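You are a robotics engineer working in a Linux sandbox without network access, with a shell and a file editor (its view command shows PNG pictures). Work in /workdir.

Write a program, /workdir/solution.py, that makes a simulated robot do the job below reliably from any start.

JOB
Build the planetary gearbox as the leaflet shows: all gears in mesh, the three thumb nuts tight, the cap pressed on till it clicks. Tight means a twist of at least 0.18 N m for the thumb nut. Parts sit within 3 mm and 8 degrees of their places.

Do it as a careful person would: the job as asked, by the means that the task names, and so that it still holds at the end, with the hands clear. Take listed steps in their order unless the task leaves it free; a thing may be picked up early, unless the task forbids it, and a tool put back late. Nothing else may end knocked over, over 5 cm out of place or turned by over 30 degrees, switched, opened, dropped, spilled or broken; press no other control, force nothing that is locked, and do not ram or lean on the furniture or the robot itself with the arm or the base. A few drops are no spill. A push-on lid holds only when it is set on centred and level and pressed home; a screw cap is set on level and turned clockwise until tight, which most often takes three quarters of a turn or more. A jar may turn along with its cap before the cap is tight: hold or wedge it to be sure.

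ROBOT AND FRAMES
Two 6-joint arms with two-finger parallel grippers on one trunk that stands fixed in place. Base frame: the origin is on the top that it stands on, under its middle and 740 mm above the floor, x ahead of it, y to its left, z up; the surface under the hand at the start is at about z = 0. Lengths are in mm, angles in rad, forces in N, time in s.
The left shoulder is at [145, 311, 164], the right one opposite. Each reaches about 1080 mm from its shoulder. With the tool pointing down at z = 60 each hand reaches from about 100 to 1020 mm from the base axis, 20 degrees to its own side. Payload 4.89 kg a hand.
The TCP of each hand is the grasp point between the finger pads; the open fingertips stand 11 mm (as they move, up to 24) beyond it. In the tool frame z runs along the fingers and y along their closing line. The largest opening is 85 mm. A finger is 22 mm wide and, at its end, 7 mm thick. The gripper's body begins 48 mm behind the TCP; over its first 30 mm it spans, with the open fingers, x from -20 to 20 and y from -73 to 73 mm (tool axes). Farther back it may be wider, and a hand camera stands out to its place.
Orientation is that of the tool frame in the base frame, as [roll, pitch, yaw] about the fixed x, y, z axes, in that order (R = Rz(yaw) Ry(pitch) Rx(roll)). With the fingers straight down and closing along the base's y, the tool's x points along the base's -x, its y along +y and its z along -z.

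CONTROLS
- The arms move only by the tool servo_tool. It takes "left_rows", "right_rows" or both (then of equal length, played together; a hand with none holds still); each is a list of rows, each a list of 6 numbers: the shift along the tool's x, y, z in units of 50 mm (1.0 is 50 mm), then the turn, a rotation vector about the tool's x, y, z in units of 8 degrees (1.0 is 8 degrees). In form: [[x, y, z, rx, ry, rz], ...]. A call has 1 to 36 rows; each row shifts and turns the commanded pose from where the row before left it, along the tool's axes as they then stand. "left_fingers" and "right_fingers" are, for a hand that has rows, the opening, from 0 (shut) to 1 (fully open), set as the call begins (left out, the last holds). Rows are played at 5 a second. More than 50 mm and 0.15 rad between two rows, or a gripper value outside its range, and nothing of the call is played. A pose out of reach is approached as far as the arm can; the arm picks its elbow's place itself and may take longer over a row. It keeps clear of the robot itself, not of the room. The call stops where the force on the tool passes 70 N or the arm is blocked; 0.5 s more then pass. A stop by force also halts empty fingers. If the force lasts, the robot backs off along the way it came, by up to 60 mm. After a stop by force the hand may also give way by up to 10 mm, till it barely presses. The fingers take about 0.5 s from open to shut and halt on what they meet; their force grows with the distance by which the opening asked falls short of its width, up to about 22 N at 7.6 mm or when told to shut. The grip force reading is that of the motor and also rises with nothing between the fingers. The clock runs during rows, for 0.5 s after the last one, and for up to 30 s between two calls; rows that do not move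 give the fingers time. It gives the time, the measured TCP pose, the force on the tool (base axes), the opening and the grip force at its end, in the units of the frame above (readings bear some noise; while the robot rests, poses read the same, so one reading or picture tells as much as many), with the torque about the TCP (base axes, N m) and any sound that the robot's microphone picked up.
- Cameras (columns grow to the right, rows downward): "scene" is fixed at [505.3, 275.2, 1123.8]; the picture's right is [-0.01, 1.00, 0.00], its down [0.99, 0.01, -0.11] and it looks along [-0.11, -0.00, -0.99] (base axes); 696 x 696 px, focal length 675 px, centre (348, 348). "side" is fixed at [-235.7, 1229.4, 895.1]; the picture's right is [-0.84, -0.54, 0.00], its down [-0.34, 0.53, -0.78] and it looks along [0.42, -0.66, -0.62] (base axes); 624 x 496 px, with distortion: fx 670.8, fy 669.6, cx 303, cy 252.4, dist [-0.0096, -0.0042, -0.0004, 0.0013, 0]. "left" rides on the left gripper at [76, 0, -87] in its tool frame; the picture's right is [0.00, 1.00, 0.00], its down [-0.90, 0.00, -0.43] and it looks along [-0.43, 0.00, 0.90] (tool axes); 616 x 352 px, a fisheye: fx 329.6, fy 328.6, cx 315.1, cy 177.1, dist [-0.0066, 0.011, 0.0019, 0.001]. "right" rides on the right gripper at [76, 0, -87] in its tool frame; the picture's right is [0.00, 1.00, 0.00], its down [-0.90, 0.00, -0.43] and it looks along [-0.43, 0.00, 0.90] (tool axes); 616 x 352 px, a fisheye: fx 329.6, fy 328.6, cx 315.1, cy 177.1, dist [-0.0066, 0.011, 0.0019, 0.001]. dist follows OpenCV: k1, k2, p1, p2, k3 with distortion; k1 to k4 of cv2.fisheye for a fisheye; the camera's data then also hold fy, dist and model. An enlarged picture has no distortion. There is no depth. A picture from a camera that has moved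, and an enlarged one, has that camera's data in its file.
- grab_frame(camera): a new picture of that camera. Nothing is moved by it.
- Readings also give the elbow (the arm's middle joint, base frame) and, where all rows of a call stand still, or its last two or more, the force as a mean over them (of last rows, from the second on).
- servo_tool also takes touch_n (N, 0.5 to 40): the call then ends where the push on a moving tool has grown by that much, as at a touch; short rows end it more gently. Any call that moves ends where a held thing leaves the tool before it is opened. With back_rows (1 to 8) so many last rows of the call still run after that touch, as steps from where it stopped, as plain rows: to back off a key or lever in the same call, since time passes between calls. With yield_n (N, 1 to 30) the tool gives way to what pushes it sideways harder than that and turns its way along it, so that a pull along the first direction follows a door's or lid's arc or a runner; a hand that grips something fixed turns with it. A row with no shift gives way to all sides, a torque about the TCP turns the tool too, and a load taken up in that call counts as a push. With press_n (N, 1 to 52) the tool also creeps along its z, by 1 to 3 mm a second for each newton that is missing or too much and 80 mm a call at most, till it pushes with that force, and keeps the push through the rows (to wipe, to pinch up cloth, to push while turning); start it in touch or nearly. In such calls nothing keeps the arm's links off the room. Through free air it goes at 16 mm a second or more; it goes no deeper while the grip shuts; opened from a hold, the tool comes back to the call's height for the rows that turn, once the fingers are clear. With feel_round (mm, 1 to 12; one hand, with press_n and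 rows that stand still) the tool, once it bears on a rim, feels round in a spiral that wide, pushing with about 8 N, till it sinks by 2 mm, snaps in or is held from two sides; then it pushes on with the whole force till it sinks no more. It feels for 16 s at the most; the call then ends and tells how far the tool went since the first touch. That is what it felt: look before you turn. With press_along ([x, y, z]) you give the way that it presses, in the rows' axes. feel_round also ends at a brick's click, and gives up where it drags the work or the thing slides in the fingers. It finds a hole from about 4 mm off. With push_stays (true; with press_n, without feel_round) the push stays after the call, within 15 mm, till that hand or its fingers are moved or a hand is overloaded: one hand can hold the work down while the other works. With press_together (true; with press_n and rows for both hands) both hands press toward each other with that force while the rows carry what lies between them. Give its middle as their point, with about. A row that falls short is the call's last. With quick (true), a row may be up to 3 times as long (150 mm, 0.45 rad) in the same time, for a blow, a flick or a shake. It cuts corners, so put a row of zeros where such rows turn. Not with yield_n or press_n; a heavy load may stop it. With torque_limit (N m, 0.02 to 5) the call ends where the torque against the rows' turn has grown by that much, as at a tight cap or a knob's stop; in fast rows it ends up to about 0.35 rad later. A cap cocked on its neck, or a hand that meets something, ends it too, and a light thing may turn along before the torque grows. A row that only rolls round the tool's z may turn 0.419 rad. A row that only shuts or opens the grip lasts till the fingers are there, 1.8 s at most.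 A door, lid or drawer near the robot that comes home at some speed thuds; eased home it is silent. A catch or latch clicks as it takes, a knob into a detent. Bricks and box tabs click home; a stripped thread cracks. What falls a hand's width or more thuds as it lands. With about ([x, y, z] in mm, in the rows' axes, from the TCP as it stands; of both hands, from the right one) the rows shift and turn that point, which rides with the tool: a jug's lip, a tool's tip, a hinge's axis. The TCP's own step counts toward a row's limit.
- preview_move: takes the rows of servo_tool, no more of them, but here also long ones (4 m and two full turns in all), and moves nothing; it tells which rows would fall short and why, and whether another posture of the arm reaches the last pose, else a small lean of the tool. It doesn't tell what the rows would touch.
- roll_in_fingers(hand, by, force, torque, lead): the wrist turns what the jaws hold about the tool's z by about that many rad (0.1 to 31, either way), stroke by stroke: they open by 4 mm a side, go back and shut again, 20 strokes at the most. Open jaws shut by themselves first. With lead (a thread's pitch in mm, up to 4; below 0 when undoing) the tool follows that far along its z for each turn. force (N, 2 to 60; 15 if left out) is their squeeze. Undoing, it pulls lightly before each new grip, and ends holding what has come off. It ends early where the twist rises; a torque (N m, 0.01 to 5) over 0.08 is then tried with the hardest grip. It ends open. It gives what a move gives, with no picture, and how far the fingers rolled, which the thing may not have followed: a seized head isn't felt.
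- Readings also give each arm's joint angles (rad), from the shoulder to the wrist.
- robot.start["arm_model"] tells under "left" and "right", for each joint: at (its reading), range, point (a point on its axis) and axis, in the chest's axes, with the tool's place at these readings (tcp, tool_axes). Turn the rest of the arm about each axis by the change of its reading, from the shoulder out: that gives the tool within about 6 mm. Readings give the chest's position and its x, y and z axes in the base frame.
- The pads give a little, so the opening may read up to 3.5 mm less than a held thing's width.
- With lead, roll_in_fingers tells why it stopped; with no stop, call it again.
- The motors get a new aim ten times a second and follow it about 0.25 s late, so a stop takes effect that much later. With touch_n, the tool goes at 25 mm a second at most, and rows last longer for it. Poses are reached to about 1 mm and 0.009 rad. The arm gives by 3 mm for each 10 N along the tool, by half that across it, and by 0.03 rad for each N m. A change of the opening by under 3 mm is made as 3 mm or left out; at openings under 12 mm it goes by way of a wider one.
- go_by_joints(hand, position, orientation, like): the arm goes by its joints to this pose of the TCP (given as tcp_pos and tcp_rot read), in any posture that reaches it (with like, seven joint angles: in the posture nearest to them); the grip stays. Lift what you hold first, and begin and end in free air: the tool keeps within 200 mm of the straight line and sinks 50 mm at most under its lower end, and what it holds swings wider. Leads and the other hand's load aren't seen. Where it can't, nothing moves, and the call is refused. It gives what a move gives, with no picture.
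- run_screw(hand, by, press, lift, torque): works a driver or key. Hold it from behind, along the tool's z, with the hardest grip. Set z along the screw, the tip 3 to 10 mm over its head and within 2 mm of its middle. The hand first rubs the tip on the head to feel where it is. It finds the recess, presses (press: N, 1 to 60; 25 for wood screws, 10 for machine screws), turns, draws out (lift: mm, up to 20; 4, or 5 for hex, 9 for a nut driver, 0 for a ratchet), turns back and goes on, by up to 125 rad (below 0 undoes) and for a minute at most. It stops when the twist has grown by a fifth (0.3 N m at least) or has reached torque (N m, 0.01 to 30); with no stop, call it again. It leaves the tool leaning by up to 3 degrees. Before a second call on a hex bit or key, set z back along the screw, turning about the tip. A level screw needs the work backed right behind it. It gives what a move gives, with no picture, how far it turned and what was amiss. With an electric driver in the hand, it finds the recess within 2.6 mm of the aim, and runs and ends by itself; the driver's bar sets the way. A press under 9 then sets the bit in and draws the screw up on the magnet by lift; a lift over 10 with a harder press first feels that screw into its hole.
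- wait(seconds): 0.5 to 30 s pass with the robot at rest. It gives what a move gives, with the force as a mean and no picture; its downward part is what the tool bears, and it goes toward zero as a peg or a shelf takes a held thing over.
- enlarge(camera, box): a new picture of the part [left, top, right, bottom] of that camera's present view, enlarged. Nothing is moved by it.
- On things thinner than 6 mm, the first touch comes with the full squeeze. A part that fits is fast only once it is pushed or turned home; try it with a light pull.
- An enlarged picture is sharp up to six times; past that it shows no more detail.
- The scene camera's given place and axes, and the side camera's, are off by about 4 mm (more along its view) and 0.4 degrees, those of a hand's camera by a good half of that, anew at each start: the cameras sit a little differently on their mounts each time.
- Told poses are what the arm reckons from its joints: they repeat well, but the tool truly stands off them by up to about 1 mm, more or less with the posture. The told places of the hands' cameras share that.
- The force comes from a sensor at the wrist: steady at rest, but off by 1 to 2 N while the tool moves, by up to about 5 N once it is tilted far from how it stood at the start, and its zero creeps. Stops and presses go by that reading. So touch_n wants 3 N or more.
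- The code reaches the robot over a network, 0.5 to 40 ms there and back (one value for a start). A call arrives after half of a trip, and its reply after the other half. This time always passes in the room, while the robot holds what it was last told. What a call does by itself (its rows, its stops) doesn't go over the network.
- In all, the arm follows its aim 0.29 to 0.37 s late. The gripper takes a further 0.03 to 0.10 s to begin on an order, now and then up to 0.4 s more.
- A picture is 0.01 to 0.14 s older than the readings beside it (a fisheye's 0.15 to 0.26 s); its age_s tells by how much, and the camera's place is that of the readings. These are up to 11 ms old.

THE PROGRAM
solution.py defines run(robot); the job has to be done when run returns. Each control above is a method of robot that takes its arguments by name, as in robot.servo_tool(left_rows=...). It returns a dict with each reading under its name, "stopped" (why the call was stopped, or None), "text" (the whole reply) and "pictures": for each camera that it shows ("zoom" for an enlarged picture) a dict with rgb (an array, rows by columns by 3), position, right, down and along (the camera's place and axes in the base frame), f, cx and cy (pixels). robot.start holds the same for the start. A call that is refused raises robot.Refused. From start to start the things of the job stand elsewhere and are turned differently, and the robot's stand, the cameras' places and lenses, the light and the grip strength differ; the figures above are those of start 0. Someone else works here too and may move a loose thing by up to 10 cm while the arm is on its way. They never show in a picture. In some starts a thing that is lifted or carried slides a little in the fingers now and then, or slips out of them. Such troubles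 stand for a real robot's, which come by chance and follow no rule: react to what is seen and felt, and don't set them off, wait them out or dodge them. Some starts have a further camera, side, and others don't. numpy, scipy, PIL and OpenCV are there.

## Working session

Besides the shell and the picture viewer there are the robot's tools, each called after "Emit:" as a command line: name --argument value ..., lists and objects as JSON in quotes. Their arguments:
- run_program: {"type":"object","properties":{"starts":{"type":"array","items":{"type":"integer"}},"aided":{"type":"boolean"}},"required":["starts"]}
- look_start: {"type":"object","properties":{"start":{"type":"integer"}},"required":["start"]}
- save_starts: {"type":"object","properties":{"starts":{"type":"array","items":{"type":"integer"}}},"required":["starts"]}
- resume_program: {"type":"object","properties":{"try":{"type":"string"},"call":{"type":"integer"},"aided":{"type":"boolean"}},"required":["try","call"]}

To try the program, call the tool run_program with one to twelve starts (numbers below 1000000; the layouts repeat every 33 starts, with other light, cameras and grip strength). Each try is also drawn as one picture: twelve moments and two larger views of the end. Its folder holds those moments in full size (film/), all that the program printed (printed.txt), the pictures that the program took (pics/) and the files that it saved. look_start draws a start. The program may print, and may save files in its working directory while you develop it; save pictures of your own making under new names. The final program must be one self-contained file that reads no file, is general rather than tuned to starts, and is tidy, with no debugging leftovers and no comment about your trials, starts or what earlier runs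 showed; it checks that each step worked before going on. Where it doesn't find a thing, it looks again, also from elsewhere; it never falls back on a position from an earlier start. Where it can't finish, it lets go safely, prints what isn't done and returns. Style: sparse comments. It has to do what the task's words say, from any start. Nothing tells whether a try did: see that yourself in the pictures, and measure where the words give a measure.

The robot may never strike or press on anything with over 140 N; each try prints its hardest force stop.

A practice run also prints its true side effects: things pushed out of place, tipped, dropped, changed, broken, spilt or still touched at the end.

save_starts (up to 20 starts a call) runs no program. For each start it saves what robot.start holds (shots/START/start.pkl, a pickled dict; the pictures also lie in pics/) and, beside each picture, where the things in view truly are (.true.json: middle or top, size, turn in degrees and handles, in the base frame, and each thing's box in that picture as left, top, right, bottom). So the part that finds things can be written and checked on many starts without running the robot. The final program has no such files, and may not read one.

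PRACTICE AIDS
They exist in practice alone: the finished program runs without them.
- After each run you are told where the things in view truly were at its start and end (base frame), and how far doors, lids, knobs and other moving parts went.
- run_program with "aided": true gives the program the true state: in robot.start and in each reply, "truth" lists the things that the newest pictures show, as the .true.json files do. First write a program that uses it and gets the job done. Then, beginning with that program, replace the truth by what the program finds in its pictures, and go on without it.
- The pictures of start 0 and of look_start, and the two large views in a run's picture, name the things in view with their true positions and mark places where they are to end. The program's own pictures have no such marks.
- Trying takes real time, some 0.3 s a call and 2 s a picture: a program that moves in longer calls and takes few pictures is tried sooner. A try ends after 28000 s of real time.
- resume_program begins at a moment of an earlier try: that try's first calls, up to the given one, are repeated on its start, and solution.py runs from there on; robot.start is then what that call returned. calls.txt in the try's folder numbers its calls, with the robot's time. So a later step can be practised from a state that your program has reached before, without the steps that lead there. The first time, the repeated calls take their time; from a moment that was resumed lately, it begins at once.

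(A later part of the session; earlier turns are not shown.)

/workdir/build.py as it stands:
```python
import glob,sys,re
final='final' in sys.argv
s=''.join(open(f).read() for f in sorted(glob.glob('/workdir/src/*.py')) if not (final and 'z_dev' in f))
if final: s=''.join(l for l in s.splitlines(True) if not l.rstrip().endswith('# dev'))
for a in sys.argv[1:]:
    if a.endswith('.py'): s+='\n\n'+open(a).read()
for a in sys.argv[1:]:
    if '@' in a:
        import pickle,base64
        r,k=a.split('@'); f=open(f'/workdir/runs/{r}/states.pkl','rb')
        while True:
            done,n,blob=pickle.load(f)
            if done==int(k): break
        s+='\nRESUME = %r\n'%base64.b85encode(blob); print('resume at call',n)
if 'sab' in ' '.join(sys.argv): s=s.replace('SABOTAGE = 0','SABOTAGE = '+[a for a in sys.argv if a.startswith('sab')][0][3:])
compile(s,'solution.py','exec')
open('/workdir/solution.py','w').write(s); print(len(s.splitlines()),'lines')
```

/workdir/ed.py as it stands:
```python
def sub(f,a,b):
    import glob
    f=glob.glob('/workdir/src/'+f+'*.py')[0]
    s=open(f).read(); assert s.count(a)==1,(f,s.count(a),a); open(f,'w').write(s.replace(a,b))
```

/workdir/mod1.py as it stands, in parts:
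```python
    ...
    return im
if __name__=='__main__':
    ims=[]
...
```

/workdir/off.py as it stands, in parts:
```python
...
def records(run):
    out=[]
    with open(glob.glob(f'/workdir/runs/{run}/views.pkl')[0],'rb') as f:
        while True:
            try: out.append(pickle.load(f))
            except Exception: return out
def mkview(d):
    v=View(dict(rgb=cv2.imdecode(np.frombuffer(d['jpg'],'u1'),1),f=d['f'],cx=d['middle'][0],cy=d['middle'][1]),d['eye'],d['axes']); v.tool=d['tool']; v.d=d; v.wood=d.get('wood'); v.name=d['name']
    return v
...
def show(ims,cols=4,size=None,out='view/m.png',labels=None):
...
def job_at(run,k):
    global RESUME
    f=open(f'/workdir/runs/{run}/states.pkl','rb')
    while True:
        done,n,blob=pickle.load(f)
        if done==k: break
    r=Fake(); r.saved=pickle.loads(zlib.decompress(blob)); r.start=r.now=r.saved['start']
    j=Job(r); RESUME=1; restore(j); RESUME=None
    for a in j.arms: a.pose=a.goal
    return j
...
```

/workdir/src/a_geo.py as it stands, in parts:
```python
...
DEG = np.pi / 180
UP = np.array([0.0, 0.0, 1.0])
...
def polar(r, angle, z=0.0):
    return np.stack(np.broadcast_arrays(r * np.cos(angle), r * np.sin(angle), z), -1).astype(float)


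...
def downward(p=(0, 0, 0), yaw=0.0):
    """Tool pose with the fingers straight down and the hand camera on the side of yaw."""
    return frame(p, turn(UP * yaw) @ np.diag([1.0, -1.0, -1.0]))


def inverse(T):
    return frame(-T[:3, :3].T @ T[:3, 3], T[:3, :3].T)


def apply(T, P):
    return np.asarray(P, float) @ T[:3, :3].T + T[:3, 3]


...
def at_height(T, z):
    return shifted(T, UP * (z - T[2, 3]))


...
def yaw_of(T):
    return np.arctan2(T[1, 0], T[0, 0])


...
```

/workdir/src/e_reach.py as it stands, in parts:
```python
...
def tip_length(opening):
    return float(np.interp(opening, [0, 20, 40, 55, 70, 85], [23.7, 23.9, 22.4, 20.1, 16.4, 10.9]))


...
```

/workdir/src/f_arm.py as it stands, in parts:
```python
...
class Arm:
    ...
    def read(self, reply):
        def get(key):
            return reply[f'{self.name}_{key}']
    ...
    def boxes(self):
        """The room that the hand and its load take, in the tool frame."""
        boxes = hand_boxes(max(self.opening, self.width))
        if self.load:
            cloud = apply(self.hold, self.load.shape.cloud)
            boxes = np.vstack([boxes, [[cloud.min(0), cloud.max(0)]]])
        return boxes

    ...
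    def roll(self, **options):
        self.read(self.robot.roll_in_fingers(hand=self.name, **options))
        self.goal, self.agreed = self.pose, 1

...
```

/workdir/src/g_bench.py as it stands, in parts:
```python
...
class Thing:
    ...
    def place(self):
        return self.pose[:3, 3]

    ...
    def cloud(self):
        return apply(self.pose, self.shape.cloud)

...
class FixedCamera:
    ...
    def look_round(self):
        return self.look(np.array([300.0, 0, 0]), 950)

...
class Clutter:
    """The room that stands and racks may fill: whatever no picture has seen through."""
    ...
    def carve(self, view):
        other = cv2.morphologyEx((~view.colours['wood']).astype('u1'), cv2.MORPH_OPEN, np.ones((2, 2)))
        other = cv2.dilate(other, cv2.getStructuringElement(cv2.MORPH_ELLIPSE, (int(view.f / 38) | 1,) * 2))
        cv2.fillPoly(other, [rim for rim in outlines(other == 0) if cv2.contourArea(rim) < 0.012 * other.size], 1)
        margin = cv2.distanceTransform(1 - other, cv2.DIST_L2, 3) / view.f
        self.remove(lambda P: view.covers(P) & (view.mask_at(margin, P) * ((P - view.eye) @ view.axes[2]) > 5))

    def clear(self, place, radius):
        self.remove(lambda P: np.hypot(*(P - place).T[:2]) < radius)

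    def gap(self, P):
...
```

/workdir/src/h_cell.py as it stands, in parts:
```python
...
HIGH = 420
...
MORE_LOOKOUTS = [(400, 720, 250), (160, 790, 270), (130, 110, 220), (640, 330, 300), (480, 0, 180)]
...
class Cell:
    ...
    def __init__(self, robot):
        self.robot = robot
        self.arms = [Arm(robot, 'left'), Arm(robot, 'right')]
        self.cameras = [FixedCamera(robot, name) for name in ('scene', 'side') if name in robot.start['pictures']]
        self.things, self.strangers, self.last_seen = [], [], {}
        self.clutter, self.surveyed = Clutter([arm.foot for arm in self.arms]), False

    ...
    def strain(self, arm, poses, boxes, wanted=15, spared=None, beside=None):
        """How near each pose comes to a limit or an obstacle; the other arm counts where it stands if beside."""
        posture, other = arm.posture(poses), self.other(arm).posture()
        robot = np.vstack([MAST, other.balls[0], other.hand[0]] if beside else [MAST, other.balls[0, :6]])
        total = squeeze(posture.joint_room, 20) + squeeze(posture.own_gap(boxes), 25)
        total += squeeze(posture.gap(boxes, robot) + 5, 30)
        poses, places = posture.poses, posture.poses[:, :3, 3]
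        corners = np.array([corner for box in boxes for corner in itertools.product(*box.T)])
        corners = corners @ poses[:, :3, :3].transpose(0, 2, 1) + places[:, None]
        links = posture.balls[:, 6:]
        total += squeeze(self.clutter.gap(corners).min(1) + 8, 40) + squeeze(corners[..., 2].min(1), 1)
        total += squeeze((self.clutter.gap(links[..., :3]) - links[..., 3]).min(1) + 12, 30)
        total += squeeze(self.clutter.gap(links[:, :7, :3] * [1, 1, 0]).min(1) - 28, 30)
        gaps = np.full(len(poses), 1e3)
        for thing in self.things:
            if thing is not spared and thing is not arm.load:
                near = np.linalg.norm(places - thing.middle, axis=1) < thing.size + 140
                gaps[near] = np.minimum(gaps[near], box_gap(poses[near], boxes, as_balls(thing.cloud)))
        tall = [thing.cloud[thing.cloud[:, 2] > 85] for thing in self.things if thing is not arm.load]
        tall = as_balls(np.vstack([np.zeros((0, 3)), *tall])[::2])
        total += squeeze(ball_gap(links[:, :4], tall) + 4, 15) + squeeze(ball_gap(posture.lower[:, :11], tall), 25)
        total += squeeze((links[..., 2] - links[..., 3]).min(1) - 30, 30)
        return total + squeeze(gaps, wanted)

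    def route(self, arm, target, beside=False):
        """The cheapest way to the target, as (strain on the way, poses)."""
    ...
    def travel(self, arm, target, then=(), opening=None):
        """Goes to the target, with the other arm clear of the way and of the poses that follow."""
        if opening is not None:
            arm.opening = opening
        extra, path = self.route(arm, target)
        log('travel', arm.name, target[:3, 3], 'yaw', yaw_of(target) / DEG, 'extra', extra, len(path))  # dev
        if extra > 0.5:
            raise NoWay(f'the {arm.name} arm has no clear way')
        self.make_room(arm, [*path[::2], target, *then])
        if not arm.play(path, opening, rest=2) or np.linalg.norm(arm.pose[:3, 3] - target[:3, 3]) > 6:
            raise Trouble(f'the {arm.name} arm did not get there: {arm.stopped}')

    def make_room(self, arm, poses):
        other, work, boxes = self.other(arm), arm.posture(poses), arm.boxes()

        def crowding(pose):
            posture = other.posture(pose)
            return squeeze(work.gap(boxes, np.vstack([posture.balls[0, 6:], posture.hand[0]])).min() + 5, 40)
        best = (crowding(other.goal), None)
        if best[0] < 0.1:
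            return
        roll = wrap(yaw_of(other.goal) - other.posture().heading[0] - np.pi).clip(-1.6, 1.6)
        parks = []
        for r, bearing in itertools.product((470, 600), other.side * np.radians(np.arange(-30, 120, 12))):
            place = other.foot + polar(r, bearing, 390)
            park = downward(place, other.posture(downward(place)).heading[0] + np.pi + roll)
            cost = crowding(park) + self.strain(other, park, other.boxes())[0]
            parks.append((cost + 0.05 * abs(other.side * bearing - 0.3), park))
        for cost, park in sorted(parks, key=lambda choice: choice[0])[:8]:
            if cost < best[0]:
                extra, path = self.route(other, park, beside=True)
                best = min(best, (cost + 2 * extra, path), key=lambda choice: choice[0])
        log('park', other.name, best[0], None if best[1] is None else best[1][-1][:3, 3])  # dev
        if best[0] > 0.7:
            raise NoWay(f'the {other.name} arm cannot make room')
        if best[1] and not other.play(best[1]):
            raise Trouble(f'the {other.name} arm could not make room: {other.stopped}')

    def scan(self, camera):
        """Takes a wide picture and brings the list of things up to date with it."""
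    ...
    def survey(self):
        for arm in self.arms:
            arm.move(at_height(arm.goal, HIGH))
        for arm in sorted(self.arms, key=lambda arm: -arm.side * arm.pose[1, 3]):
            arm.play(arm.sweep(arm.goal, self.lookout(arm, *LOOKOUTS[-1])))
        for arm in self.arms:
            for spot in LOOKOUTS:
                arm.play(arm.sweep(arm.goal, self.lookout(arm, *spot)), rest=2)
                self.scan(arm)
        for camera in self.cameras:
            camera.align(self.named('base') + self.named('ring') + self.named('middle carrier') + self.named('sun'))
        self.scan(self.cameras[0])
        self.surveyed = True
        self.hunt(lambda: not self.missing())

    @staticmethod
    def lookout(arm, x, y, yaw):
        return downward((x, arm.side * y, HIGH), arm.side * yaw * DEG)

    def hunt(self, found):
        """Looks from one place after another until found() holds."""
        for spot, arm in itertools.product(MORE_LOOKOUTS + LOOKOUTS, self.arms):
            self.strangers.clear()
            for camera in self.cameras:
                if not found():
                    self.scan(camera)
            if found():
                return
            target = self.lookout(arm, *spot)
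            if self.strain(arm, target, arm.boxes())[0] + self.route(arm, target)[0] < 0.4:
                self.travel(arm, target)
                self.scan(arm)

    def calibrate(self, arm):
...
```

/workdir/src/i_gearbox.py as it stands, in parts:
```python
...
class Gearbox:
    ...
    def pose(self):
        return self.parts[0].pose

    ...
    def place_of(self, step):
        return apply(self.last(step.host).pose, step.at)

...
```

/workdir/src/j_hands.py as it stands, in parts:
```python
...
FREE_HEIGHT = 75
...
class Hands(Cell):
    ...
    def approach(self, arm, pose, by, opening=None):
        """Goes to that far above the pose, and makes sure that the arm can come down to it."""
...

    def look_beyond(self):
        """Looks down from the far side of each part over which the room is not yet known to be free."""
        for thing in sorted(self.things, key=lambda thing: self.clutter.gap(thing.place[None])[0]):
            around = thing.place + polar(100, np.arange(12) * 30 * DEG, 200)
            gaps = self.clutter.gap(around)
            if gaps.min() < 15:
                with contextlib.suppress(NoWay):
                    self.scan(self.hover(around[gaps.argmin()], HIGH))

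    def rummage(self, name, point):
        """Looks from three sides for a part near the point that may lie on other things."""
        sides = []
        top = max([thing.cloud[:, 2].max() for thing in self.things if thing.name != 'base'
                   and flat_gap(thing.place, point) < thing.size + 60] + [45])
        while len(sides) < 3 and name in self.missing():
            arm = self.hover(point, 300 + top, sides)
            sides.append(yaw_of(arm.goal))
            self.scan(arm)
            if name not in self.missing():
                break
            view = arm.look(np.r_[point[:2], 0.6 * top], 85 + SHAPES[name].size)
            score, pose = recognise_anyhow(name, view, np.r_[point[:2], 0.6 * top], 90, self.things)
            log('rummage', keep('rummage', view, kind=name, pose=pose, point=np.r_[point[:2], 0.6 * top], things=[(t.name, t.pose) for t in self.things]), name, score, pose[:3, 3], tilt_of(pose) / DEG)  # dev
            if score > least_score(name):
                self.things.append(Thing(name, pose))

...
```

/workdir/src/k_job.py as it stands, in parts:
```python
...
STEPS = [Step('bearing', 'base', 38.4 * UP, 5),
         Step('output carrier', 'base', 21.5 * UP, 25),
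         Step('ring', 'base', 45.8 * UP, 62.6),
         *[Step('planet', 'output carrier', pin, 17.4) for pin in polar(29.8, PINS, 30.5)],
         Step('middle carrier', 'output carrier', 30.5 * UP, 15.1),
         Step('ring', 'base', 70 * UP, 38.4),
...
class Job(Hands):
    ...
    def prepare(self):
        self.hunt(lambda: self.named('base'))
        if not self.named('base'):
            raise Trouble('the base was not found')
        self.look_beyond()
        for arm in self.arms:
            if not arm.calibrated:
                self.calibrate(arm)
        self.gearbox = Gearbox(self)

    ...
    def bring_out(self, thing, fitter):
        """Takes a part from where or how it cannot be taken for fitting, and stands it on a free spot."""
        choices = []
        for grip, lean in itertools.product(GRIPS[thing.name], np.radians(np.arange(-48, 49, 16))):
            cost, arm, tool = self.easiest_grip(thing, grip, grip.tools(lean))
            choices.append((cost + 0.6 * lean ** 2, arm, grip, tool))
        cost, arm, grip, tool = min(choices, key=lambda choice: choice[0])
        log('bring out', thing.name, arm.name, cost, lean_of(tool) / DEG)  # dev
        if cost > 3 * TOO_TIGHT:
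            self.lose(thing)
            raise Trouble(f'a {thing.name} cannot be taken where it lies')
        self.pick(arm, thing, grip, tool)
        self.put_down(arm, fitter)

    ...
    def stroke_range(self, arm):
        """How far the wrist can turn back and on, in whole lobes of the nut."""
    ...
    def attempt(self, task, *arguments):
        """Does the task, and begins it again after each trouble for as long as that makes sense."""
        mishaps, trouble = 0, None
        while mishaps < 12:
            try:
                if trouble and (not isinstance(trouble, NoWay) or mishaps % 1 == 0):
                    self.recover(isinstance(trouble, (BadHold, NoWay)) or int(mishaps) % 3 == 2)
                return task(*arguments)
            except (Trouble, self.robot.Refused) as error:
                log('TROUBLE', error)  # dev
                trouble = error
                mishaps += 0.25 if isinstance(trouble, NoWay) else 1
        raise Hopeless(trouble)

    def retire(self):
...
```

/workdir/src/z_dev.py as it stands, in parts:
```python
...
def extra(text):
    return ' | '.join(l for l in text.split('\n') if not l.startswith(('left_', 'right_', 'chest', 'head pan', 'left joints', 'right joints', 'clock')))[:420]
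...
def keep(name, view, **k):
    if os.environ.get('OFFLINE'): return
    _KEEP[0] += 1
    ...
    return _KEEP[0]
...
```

View /workdir/view/m.png

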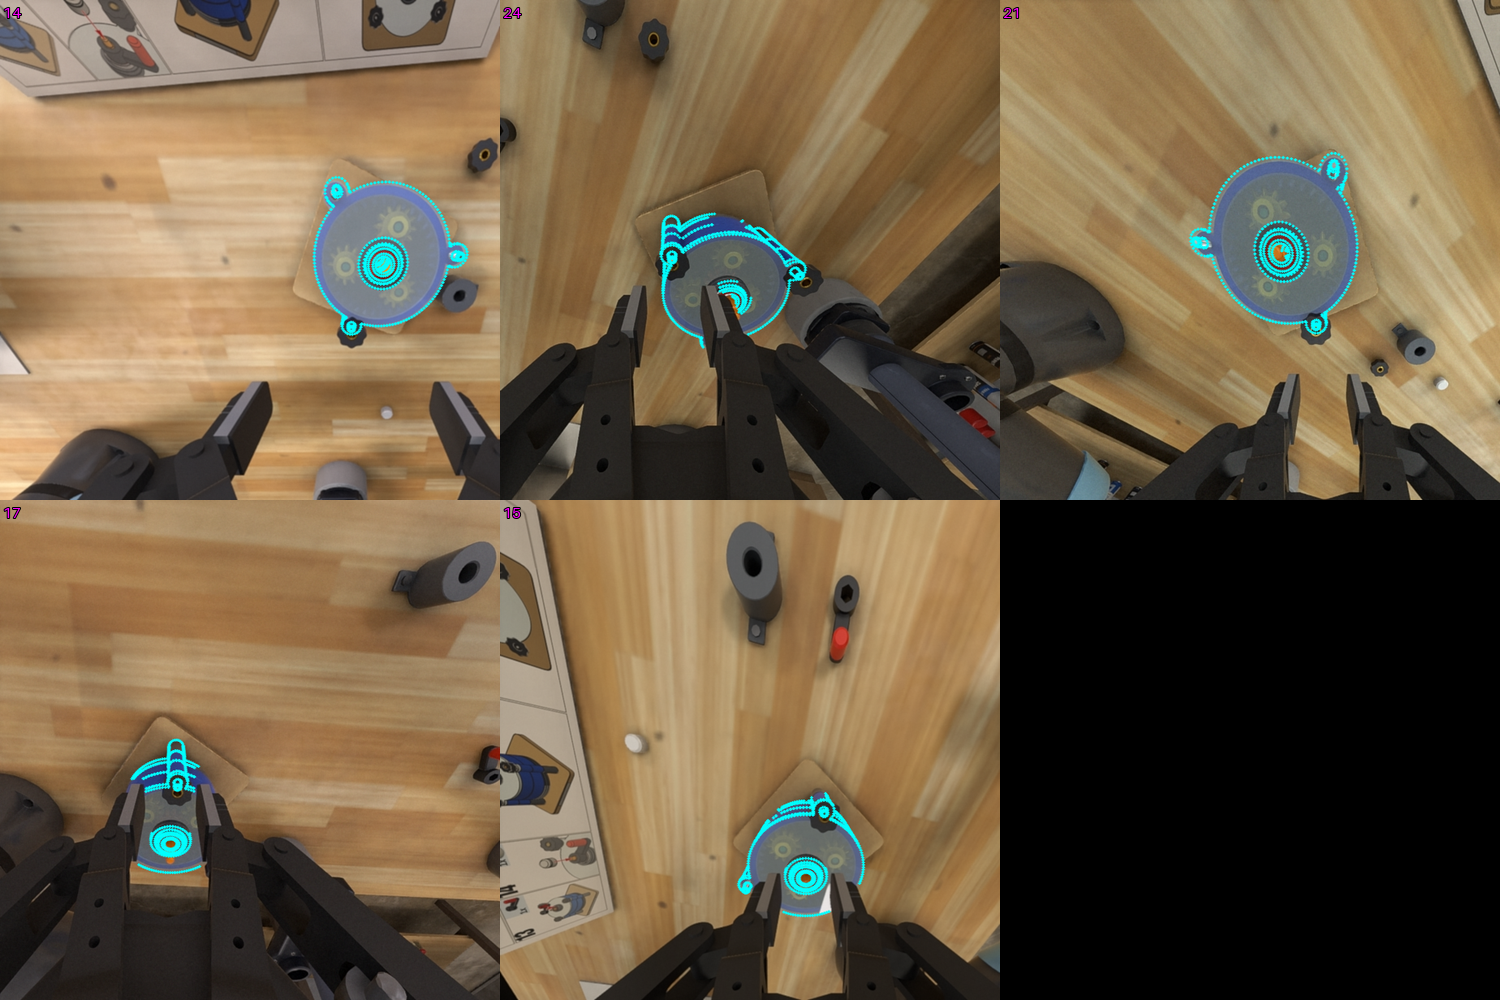

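```bash
cd /workdir && cat > /tmp/e.py <<'E'
from ed import sub
sub('k_','''        for by, torque in ((0.6, 0.27), (0.25, 0.2)):
            arm.roll(by=by, force=60, torque=torque)
            log('  roll', arm.pose[:3, 3], yaw_of(arm.pose) / DEG, arm.stopped, extra(arm.text))  # dev
        arm.load.fast = 'torque asked' in (arm.stopped or '')
''','''        for by, torque in ((0.7, 0.21), (0.25, 0.28)):
            arm.roll(by=by, force=60, torque=torque)
            log('  roll', torque, arm.pose[:3, 3], yaw_of(arm.pose) / DEG, extra(arm.text))  # dev
            arm.load.fast |= 'torque asked' in (arm.stopped or '')
        arm.roll(by=0.3, force=60, torque=0.21); log('  roll check', arm.pose[:3, 3], yaw_of(arm.pose) / DEG, extra(arm.text))  # dev
''')
E
PYTHONPATH=. python3 /tmp/e.py; cat > dry.py <<'E'
# offline planning dry run: python3 dry.py layouts...
from off import *
import off
runs={}
for r in sorted(glob.glob('runs/0[12][0-9]_*')):
    if r>'runs/016' and os.path.exists(r+'/states.pkl') and pickle.load(open(r+'/states.pkl','rb'))[0]==0: runs[int(r.split('start')[1])%33]=r[5:]
def dry(s,edit=None,steps=range(19),show_all=False):
    run=runs[s]; j=job_at(run,0); out=[]
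    def log(*a):
        if show_all or a[0] in('TROUBLE','bring out') or (a[0]=='travel' and 0.25<a[6]<=0.5) or (a[0]=='park' and a[2]>0.3) or (a[0]=='fetch' and a[7]>0.6): out.append(f'{k}:'+' '.join(str(round(float(x),2) if isinstance(x,(float,np.floating)) else np.round(x) if isinstance(x,np.ndarray) else x) for x in a[:8]))
    off.log=log
    if run<'019':
        c=j.clutter=Clutter([a.foot for a in j.arms])
        for d in records(run):
            if d['name']=='calib': break
            if d['name'].startswith('wide'): c.carve(mkview(d))
        for t in j.things: c.clear(t.middle,t.size+18)
        g=ndimage.binary_dilation(ndimage.binary_opening(c.filled[...,0],np.ones((2,2))),iterations=4); c.filled&=g[...,None]; c.field=None
    for a in j.arms:
        def play(path,opening=None,rest=0,a=a,**k):
            a.goal=a.pose=path[-1]
            if opening is not None: a.opening=a.width=opening
            if a.load: a.load.pose=a.pose@a.hold
            return True
        a.play=play; a.can_follow=lambda p:True
    def grasp(arm,thing,grip,tool):
        top = thing.cloud[:, 2].max(); tips = apply(thing.pose @ tool, UP * tip_length(grip.width))[2]
        j.approach(arm, thing.pose @ tool, max(FREE_HEIGHT, top + 30) - tips, grip.width + 13)
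        arm.play([thing.pose@tool],0); arm.load,arm.hold,arm.gripped,arm.width=thing,inverse(tool),grip.width,grip.width
    j.grasp=grasp; j.check_hold=j.scan=lambda a:None
    j.gearbox.measure=lambda arm,host:host.pose
    j.lower=lambda arm,target,entry:arm.play([target])
    def inspect(arm,thing,step): thing.fast=True; thing.pose=at_height(thing.pose,j.gearbox.place_of(step)[2]); return 0
    j.inspect=inspect
    def tighten(arm):
        r=np.degrees(j.stroke_range(arm))
        if r[1]-r[0]<130: out.append(f'{k}:range {r}')
    j.tighten=tighten
    if edit: edit(j)
    t=time.time()
    try:
        for k in steps: j.attempt(j.fit_part,STEPS[k])
        j.attempt(j.retire)
    except Exception as e: out.append(f'FAILED {k} {e!r}')
    o=[]
    for l,g in itertools.groupby(out): n=len(list(g)); o.append(l+(f' x{n}' if n>1 else ''))
    print(s,f'{time.time()-t:.0f}s',('\n  ' if show_all else ' | ').join(o[:14]+o[14:][-2:] if not show_all else o),flush=True)
    return j
if __name__=='__main__':
    for s in map(int,sys.argv[1:]): dry(s)
E
export OMP_NUM_THREADS=1 OPENBLAS_NUM_THREADS=1; (timeout 570 python3 dry.py 22 15 4 12 18 26 8 28 > /tmp/a.txt 2>&1 &  timeout 570 python3 dry.py 10 0 25 21 17 16 5 11 > /tmp/b.txt 2>&1; wait); cat /tmp/a.txt /tmp/b.txt
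```

```text
22 20s 0:bring out bearing left 0.26 [31. -8.  0.] | 1:bring out output carrier right 0.3 [32. -0.  0.] | 9:park right 0.93 [ 467. -185.  390.] | 9:TROUBLE the right arm cannot make room | 9:park right 2.41 [ 580. -120.  390.] | 9:TROUBLE the right arm cannot make room | 9:park right 1.35 [ 580. -120.  390.] | 9:TROUBLE the right arm cannot make room | 10:park right 1.35 [ 580. -120.  390.] | 10:TROUBLE the right arm cannot make room | 10:bring out planet right 0.2 [-31.   8.   0.] | 13:bring out bearing left 0.52 [ 16. -28.   0.] | 18:TROUBLE the left arm has no clear way x4 | 18:bring out cap right 0.13 [-16.   0.   0.]
15 12s 11:park right 0.72 [ 580. -120.  390.] | 11:TROUBLE the right arm cannot make room | 11:park right 0.42 [ 467. -655.  390.] | 13:bring out bearing left 0.3 [ 28. -16.   0.]
4 14s 0:bring out bearing left 0.1 [14. -8.  0.] | 13:bring out bearing left 0.35 [  8. -31.   0.] | 17:park right 1.53 [ 467. -185.  390.] | 17:TROUBLE the right arm cannot make room | 17:bring out crank right 0.43 [ -0. -48.   0.]
12 8s 16:bring out nut left 0.33 [ -6. -15.   0.]
18 12s 0:bring out bearing left 0.58 [32. -0.  0.] | 7:bring out ring left 0.15 [-8. 14.  0.] | 7:travel left [171. -31. 110.] yaw 150.0 extra 0.34 55 | 8:park right 0.34 [ 409. -734.  390.] | 13:bring out bearing left 1.07 [ 23. -23.   0.]
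26 16s 8:bring out planet left 0.31 [-14.   8.   0.] | 9:bring out planet right 0.17 [ -8. -14.   0.] | 10:bring out planet right 0.13 [14.  8. -0.] | 15:park right 0.61 [-184. -968.  390.] | 16:bring out nut right 0.08 [15. -6.  0.] | 17:bring out crank right 0.23 [28. 16. -0.]
8 24s 7:park left 0.7 [527. 469. 390.] | 7:TROUBLE the left arm cannot make room | 7:park left 2.29 [507. 565. 390.] | 7:TROUBLE the left arm cannot make room | 7:park left 0.91 [631. 605. 390.] | 7:TROUBLE the left arm cannot make room | 7:park left 2.33 [507. 565. 390.] | 7:TROUBLE the left arm cannot make room | 7:park left 1.2 [631. 605. 390.] | 7:TROUBLE the left arm cannot make room | 7:park left 3.99 [507. 565. 390.] | 7:TROUBLE the left arm cannot make room | 7:park left 3.99 [507. 565. 390.] | 7:TROUBLE the left arm cannot make room | 7:TROUBLE the left arm cannot make room | FAILED 7 Hopeless(NoWay('the left arm cannot make room'))
28 10s 13:bring out bearing left 0.33 [31. -8.  0.]
10 10s 0:bring out bearing left 0.43 [ 0. 48. -0.] | 13:bring out bearing left 0.51 [32. -0.  0.]
0 11s 7:TROUBLE the right arm has no clear way | 7:bring out ring left 0.09 [ 5. 15. -0.]
25 13s 0:TROUBLE the left arm has no clear way | 7:TROUBLE the right arm has no clear way x2 | 7:travel left [259. 303. 182.] yaw 71.4 extra 0.34 46 | 13:bring out bearing left 1.64 [ 34. -34.   0.]
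21 7s 13:bring out bearing left 0.42 [31. -8.  0.]
17 9s 13:bring out bearing left 0.78 [31. -8.  0.]
16 8s 12:bring out lid left 0.21 [  4. -15.   0.]
5 11s 0:bring out bearing left 0.28 [ 23. -23.   0.] | 13:bring out bearing left 0.83 [ 46. -12.   0.] | 17:bring out crank right 0.08 [ 0. -0.  0.]
11 11s 7:park left 1.26 [467. 185. 390.] | 7:TROUBLE the left arm cannot make room | 10:bring out planet right 1.01 [-12.  46.   0.]
```

```bash
cd /workdir && awk '/STEP 7 /,/STEP 8/' runs/017_start8/log.txt | grep -E "fetch|park|travel|bring" | cut -c1-150; cat > t.py <<'E'
from dry import *
ims=[];lab=[]
for s in (8,22,15,0):
    j=dry(s,steps=[])
    j.clutter.gap(np.zeros((1,3))); F=j.clutter.field<=0
    h=(np.cumprod(ndimage.maximum_filter(F,(1,1,1)),2)).sum(2)
    ys=range(100,125) if s==8 else range(32,56)
    print('   ',' '.join('%d'%(abs(-1120+14*y)//10%10) for y in ys), 'y from',-1120+14*ys[0])
    for x in range(24,13,-1): print('%3d'%(-80+14*x),' '.join('.123456789ABCDEFGHIJKLMN'[h[x,y]] for y in ys))
show([Image.open(f) for f in glob.glob('shots/8/pics/*s*e.png')],2,700)
E
python3 t.py
```

```text
  790 fetch ring right [  1.81 233.94  -0.02] cost 0.23 unavoidable 0.08 [np.float64(1.18), np.float64(0.23)]
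  791 travel right [-46.33 239.87  98.83] yaw -97.07 extra 0.0 24
  792 park left 0.02 [409.28 734.49 390.  ]
  820 travel right [215.99 -86.94 181.62] yaw 5.17 extra 0.0 26
  821 park left 0.3 [412.67 905.41 390.  ]
8 0s 
    8 9 0 2 3 5 6 7 9 0 2 3 4 6 7 9 0 1 3 4 6 7 8 0 1 y from 280
256 . . . . . . . . . . 9 G G L J I G E D B 9 7 5 3 2
242 . . . . . . . . . . B E E F J I G E D B 9 7 6 3 2
228 . . . . . . . . . . 7 B C C E I G E D B 9 7 6 2 .
214 . . . . . . . . . . 7 8 A A A D G E D B 9 8 6 4 .
200 . . . . . . . . . . 6 6 8 9 9 9 C E D B 9 7 6 4 .
186 . . . . . . . . . . A 6 6 7 7 7 9 E D B 9 7 6 4 3
172 . . . . . . . . . . 8 7 5 5 5 5 5 8 C B 9 7 6 4 3
158 . . . . . . . . . . . . 3 3 3 4 4 3 6 5 9 7 6 4 2
144 . . . . . . . . . . . . . . 2 2 2 2 2 3 3 3 5 4 2
130 . . . . . . . . . . . . . . . . . . . . . . . . .
116 . . . . . . . . . . . . . . . . . . . . . . . . .
22 0s 
    7 5 4 3 1 0 8 7 6 4 3 1 0 9 7 6 4 3 2 0 9 7 6 5 y from -672
256 . . . . . . . . . . . . . . . . . . . . . . . .
242 . . . . . . . . . . . . . . . . . . . . . . . .
228 . . . . . . . . . . . . . . . . . . . . . . . .
214 . . 9 9 9 9 9 6 . . . . . . . . . . . . . . . .
200 8 8 8 8 8 8 4 6 8 8 8 6 5 4 3 . . . . . . . . .
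186 7 7 7 7 7 7 3 1 1 2 2 2 3 3 1 . . . . . . . . .
172 5 5 1 . . . . . . . 1 1 1 . . . . . . . . . . .
158 . . . . . . . . . . . . . . . . . . . . . . . .
144 . . . . . . . . . . . . . . . . . . . . . . . .
130 . . . . . . . . . . . . . . . . . . . . . . . .
116 . . . . . . . . . . . . . . . . . . . . . . . .
15 0s 
    7 5 4 3 1 0 8 7 6 4 3 1 0 9 7 6 4 3 2 0 9 7 6 5 y from -672
256 7 8 8 8 . . . . . . . . . . . . . . . . . . . .
242 6 6 6 6 . . . . . . . . . . . . . . . . . . . .
228 5 5 5 5 . . . . . . . . . . . . . . . . . . . .
214 4 4 4 4 . . 2 7 8 9 9 9 9 5 7 9 9 9 D A 4 . . .
200 2 2 . . . 2 7 8 8 8 8 8 7 4 7 8 6 4 4 4 3 . . .
186 . . . . . 2 6 7 7 7 7 7 3 1 1 . 1 1 2 3 2 . . .
172 . . . . . 2 4 4 1 . . . . . . . . . . . . . . .
158 . . . . . . . . . . . . . . . . . . . . . . . .
144 . . . . . . . . . . . . . . . . . . . . . . . .
130 . . . . . . . . . . . . . . . . . . . . . . . .
116 . . . . . . . . . . . . . . . . . . . . . . . .
0 0s 
    7 5 4 3 1 0 8 7 6 4 3 1 0 9 7 6 4 3 2 0 9 7 6 5 y from -672
256 B B A B B 6 4 4 4 4 4 4 4 4 3 . . 6 9 9 9 9 9 6
242 9 7 9 A 9 3 2 2 1 2 2 2 2 2 . . 3 8 8 8 8 8 8 6
228 8 7 8 8 3 . . . . . . . . . . . 1 6 6 6 6 6 6 .
214 4 2 3 2 . . . . . . . . . . . . . 2 2 2 1 . . .
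200 . . . . . . . . . . . . . . . . . . . . . . . .
186 . . . . . . . . . . . . . . . . . . . . . . . .
172 . . . . . . . . . . . . . . . . . . . . . . . .
158 . . . . . . . . . . . . . . . . . . . . . . . .
144 . . . . . . . . . . . . . . . . . . . . . . . .
130 . . . . . . . . . . . . . . . . . . . . . . . .
116 . . . . . . . . . . . . . . . . . . . . . . . .
```

View /workdir/view/m.png

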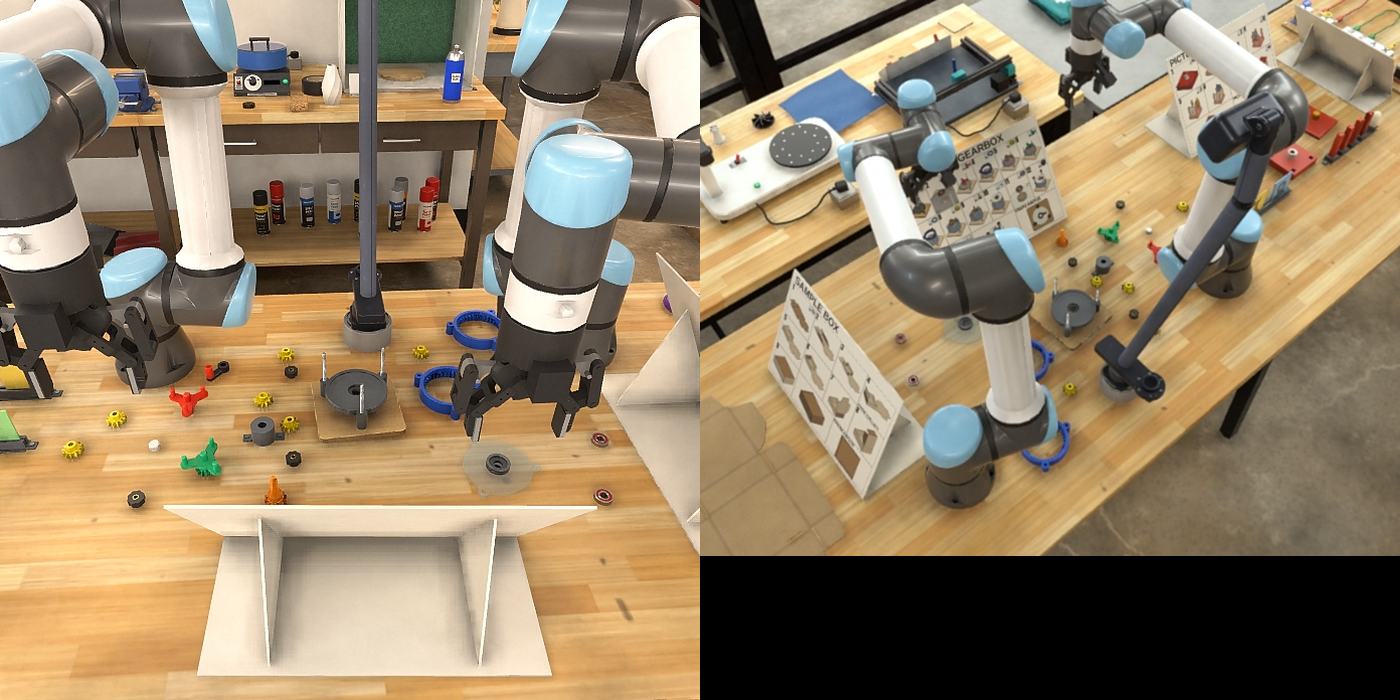

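```bash
cd /workdir && cat > /tmp/e.py <<'E'
from ed import sub
sub('h_','''links[:, :7, :3] * [1, 1, 0]).min(1) - 28, 30)''','''links[:, :5, :3] * [1, 1, 0]).min(1), 25)''')
sub('h_','''        self.things, self.strangers, self.last_seen = [], [], {}''','''        self.things, self.strangers, self.last_seen, self.leeway = [], [], {}, 0.0''')
sub('h_','if extra > 0.5:','if extra > 0.4 + self.leeway:')
sub('h_','if best[0] > 0.7:','if best[0] > 0.6 + self.leeway:')
sub('h_','''            target = self.lookout(arm, *spot)
            if self.strain(arm, target, arm.boxes())[0] + self.route(arm, target)[0] < 0.4:
                self.travel(arm, target)
                self.scan(arm)
''','''            if self.visit(arm, self.lookout(arm, *spot)):
                self.scan(arm)

    def visit(self, arm, target):
        """Goes to the target if that is easy; tells whether it did."""
        if self.strain(arm, target, arm.boxes())[0] < 0.3:
            with contextlib.suppress(NoWay):
                self.travel(arm, target)
                return True
        return False

    def look_beyond(self):
        """Looks from outside at the room that is needed and not yet known to be free."""
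        def look_from(arm, pose):
            if self.visit(arm, pose):
                view = arm.look_round()
                keep('wide beyond', view)  # dev
                self.clutter.carve(view)
        for arm in self.arms:
            look_from(arm, self.lookout(arm, *MORE_LOOKOUTS[0]))
        sides = np.arange(12) * 30 * DEG
        for thing in sorted(self.things, key=lambda thing: self.clutter.gap(thing.place[None])[0]):
            gaps = self.clutter.gap(thing.place + polar(70, sides, 200))
            if gaps.min() < 10:
                side = sides[gaps.argmin()]
                look_from(self.arms[int(thing.place[1] < 0)], downward(thing.place + polar(190, side, HIGH), side + np.pi))
''')
import glob
f=glob.glob('src/j_*')[0]; s=open(f).read()
a=s.index('    def look_beyond('); b=s.index('    def rummage(')
open(f,'w').write(s[:a]+s[b:])
sub('k_','''        self.look_beyond()
''','')
sub('h_','''        self.surveyed = True
''','''        self.surveyed = True
        self.look_beyond()
''')
sub('k_','''        mishaps, trouble = 0, None
''','''        mishaps, trouble, self.leeway = 0, None, 0.0
''')
sub('k_','''                mishaps += 0.25 if isinstance(trouble, NoWay) else 1
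''','''                mishaps += 0.25 if isinstance(trouble, NoWay) else 1
                self.leeway = min(self.leeway + 0.04 * isinstance(trouble, NoWay), 0.6)
''')
s=open('dry.py').read()
s=s.replace('''        g=ndimage.binary_dilation''','''        if BEYOND:
            j.visit=lambda arm,T:print('   beyond',arm.name,T[:2,3].round(),round(yaw_of(T)/DEG),round(j.strain(arm,T,arm.boxes())[0],2),round(j.route(arm,T)[0],2)); j.look_beyond()
        g=ndimage.binary_dilation''').replace('runs={}','runs={}; BEYOND=os.environ.get("BEYOND")')
open('dry.py','w').write(s)
E
PYTHONPATH=. python3 /tmp/e.py; python3 build.py; BEYOND=1 python3 -c "
from dry import *
for s in (8,26,18,25,6,3): dry(s,steps=[])"
```

```text
1932 lines
   beyond left [400. 720.] -110 10.16 0.94
   beyond right [ 400. -720.] 110 0.0 0.0
   beyond left [224. 532.] -60 9.79 1.32
   beyond right [ 287. -704.] 90 0.0 0.0
   beyond left [339. 490.] -60 9.76 0.09
8 0s 
   beyond left [400. 720.] -110 0.0 0.0
   beyond right [ 400. -720.] 110 0.0 0.0
26 0s 
   beyond left [400. 720.] -110 0.0 0.0
   beyond right [ 400. -720.] 110 0.0 0.0
   beyond left [562. 698.] -150 0.0 0.0
   beyond left [563. 770.] -90 0.0 0.0
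18 0s 
   beyond left [400. 720.] -110 0.0 0.0
   beyond right [ 400. -720.] 110 0.0 0.0
   beyond left [516. 884.] -90 0.0 0.0
   beyond left [441. 832.] -90 0.0 0.0
25 0s 
   beyond left [400. 720.] -110 0.0 0.0
   beyond right [ 400. -720.] 110 0.0 0.0
   beyond right [ 397. -776.] 90 0.0 0.0
6 0s 
   beyond left [400. 720.] -110 0.0 0.0
   beyond right [ 400. -720.] 110 0.0 0.0
3 0s 
```

```bash
cd /workdir && wc -l src/*.py solution.py
```

```text
    91 src/a_geo.py
   124 src/b_shape.py
   118 src/c_parts.py
   205 src/d_view.py
    89 src/e_reach.py
   191 src/f_arm.py
   176 src/g_bench.py
   257 src/h_cell.py
   116 src/i_gearbox.py
   200 src/j_hands.py
   299 src/k_job.py
    66 src/z_dev.py
  1932 solution.py
  3864 total
```

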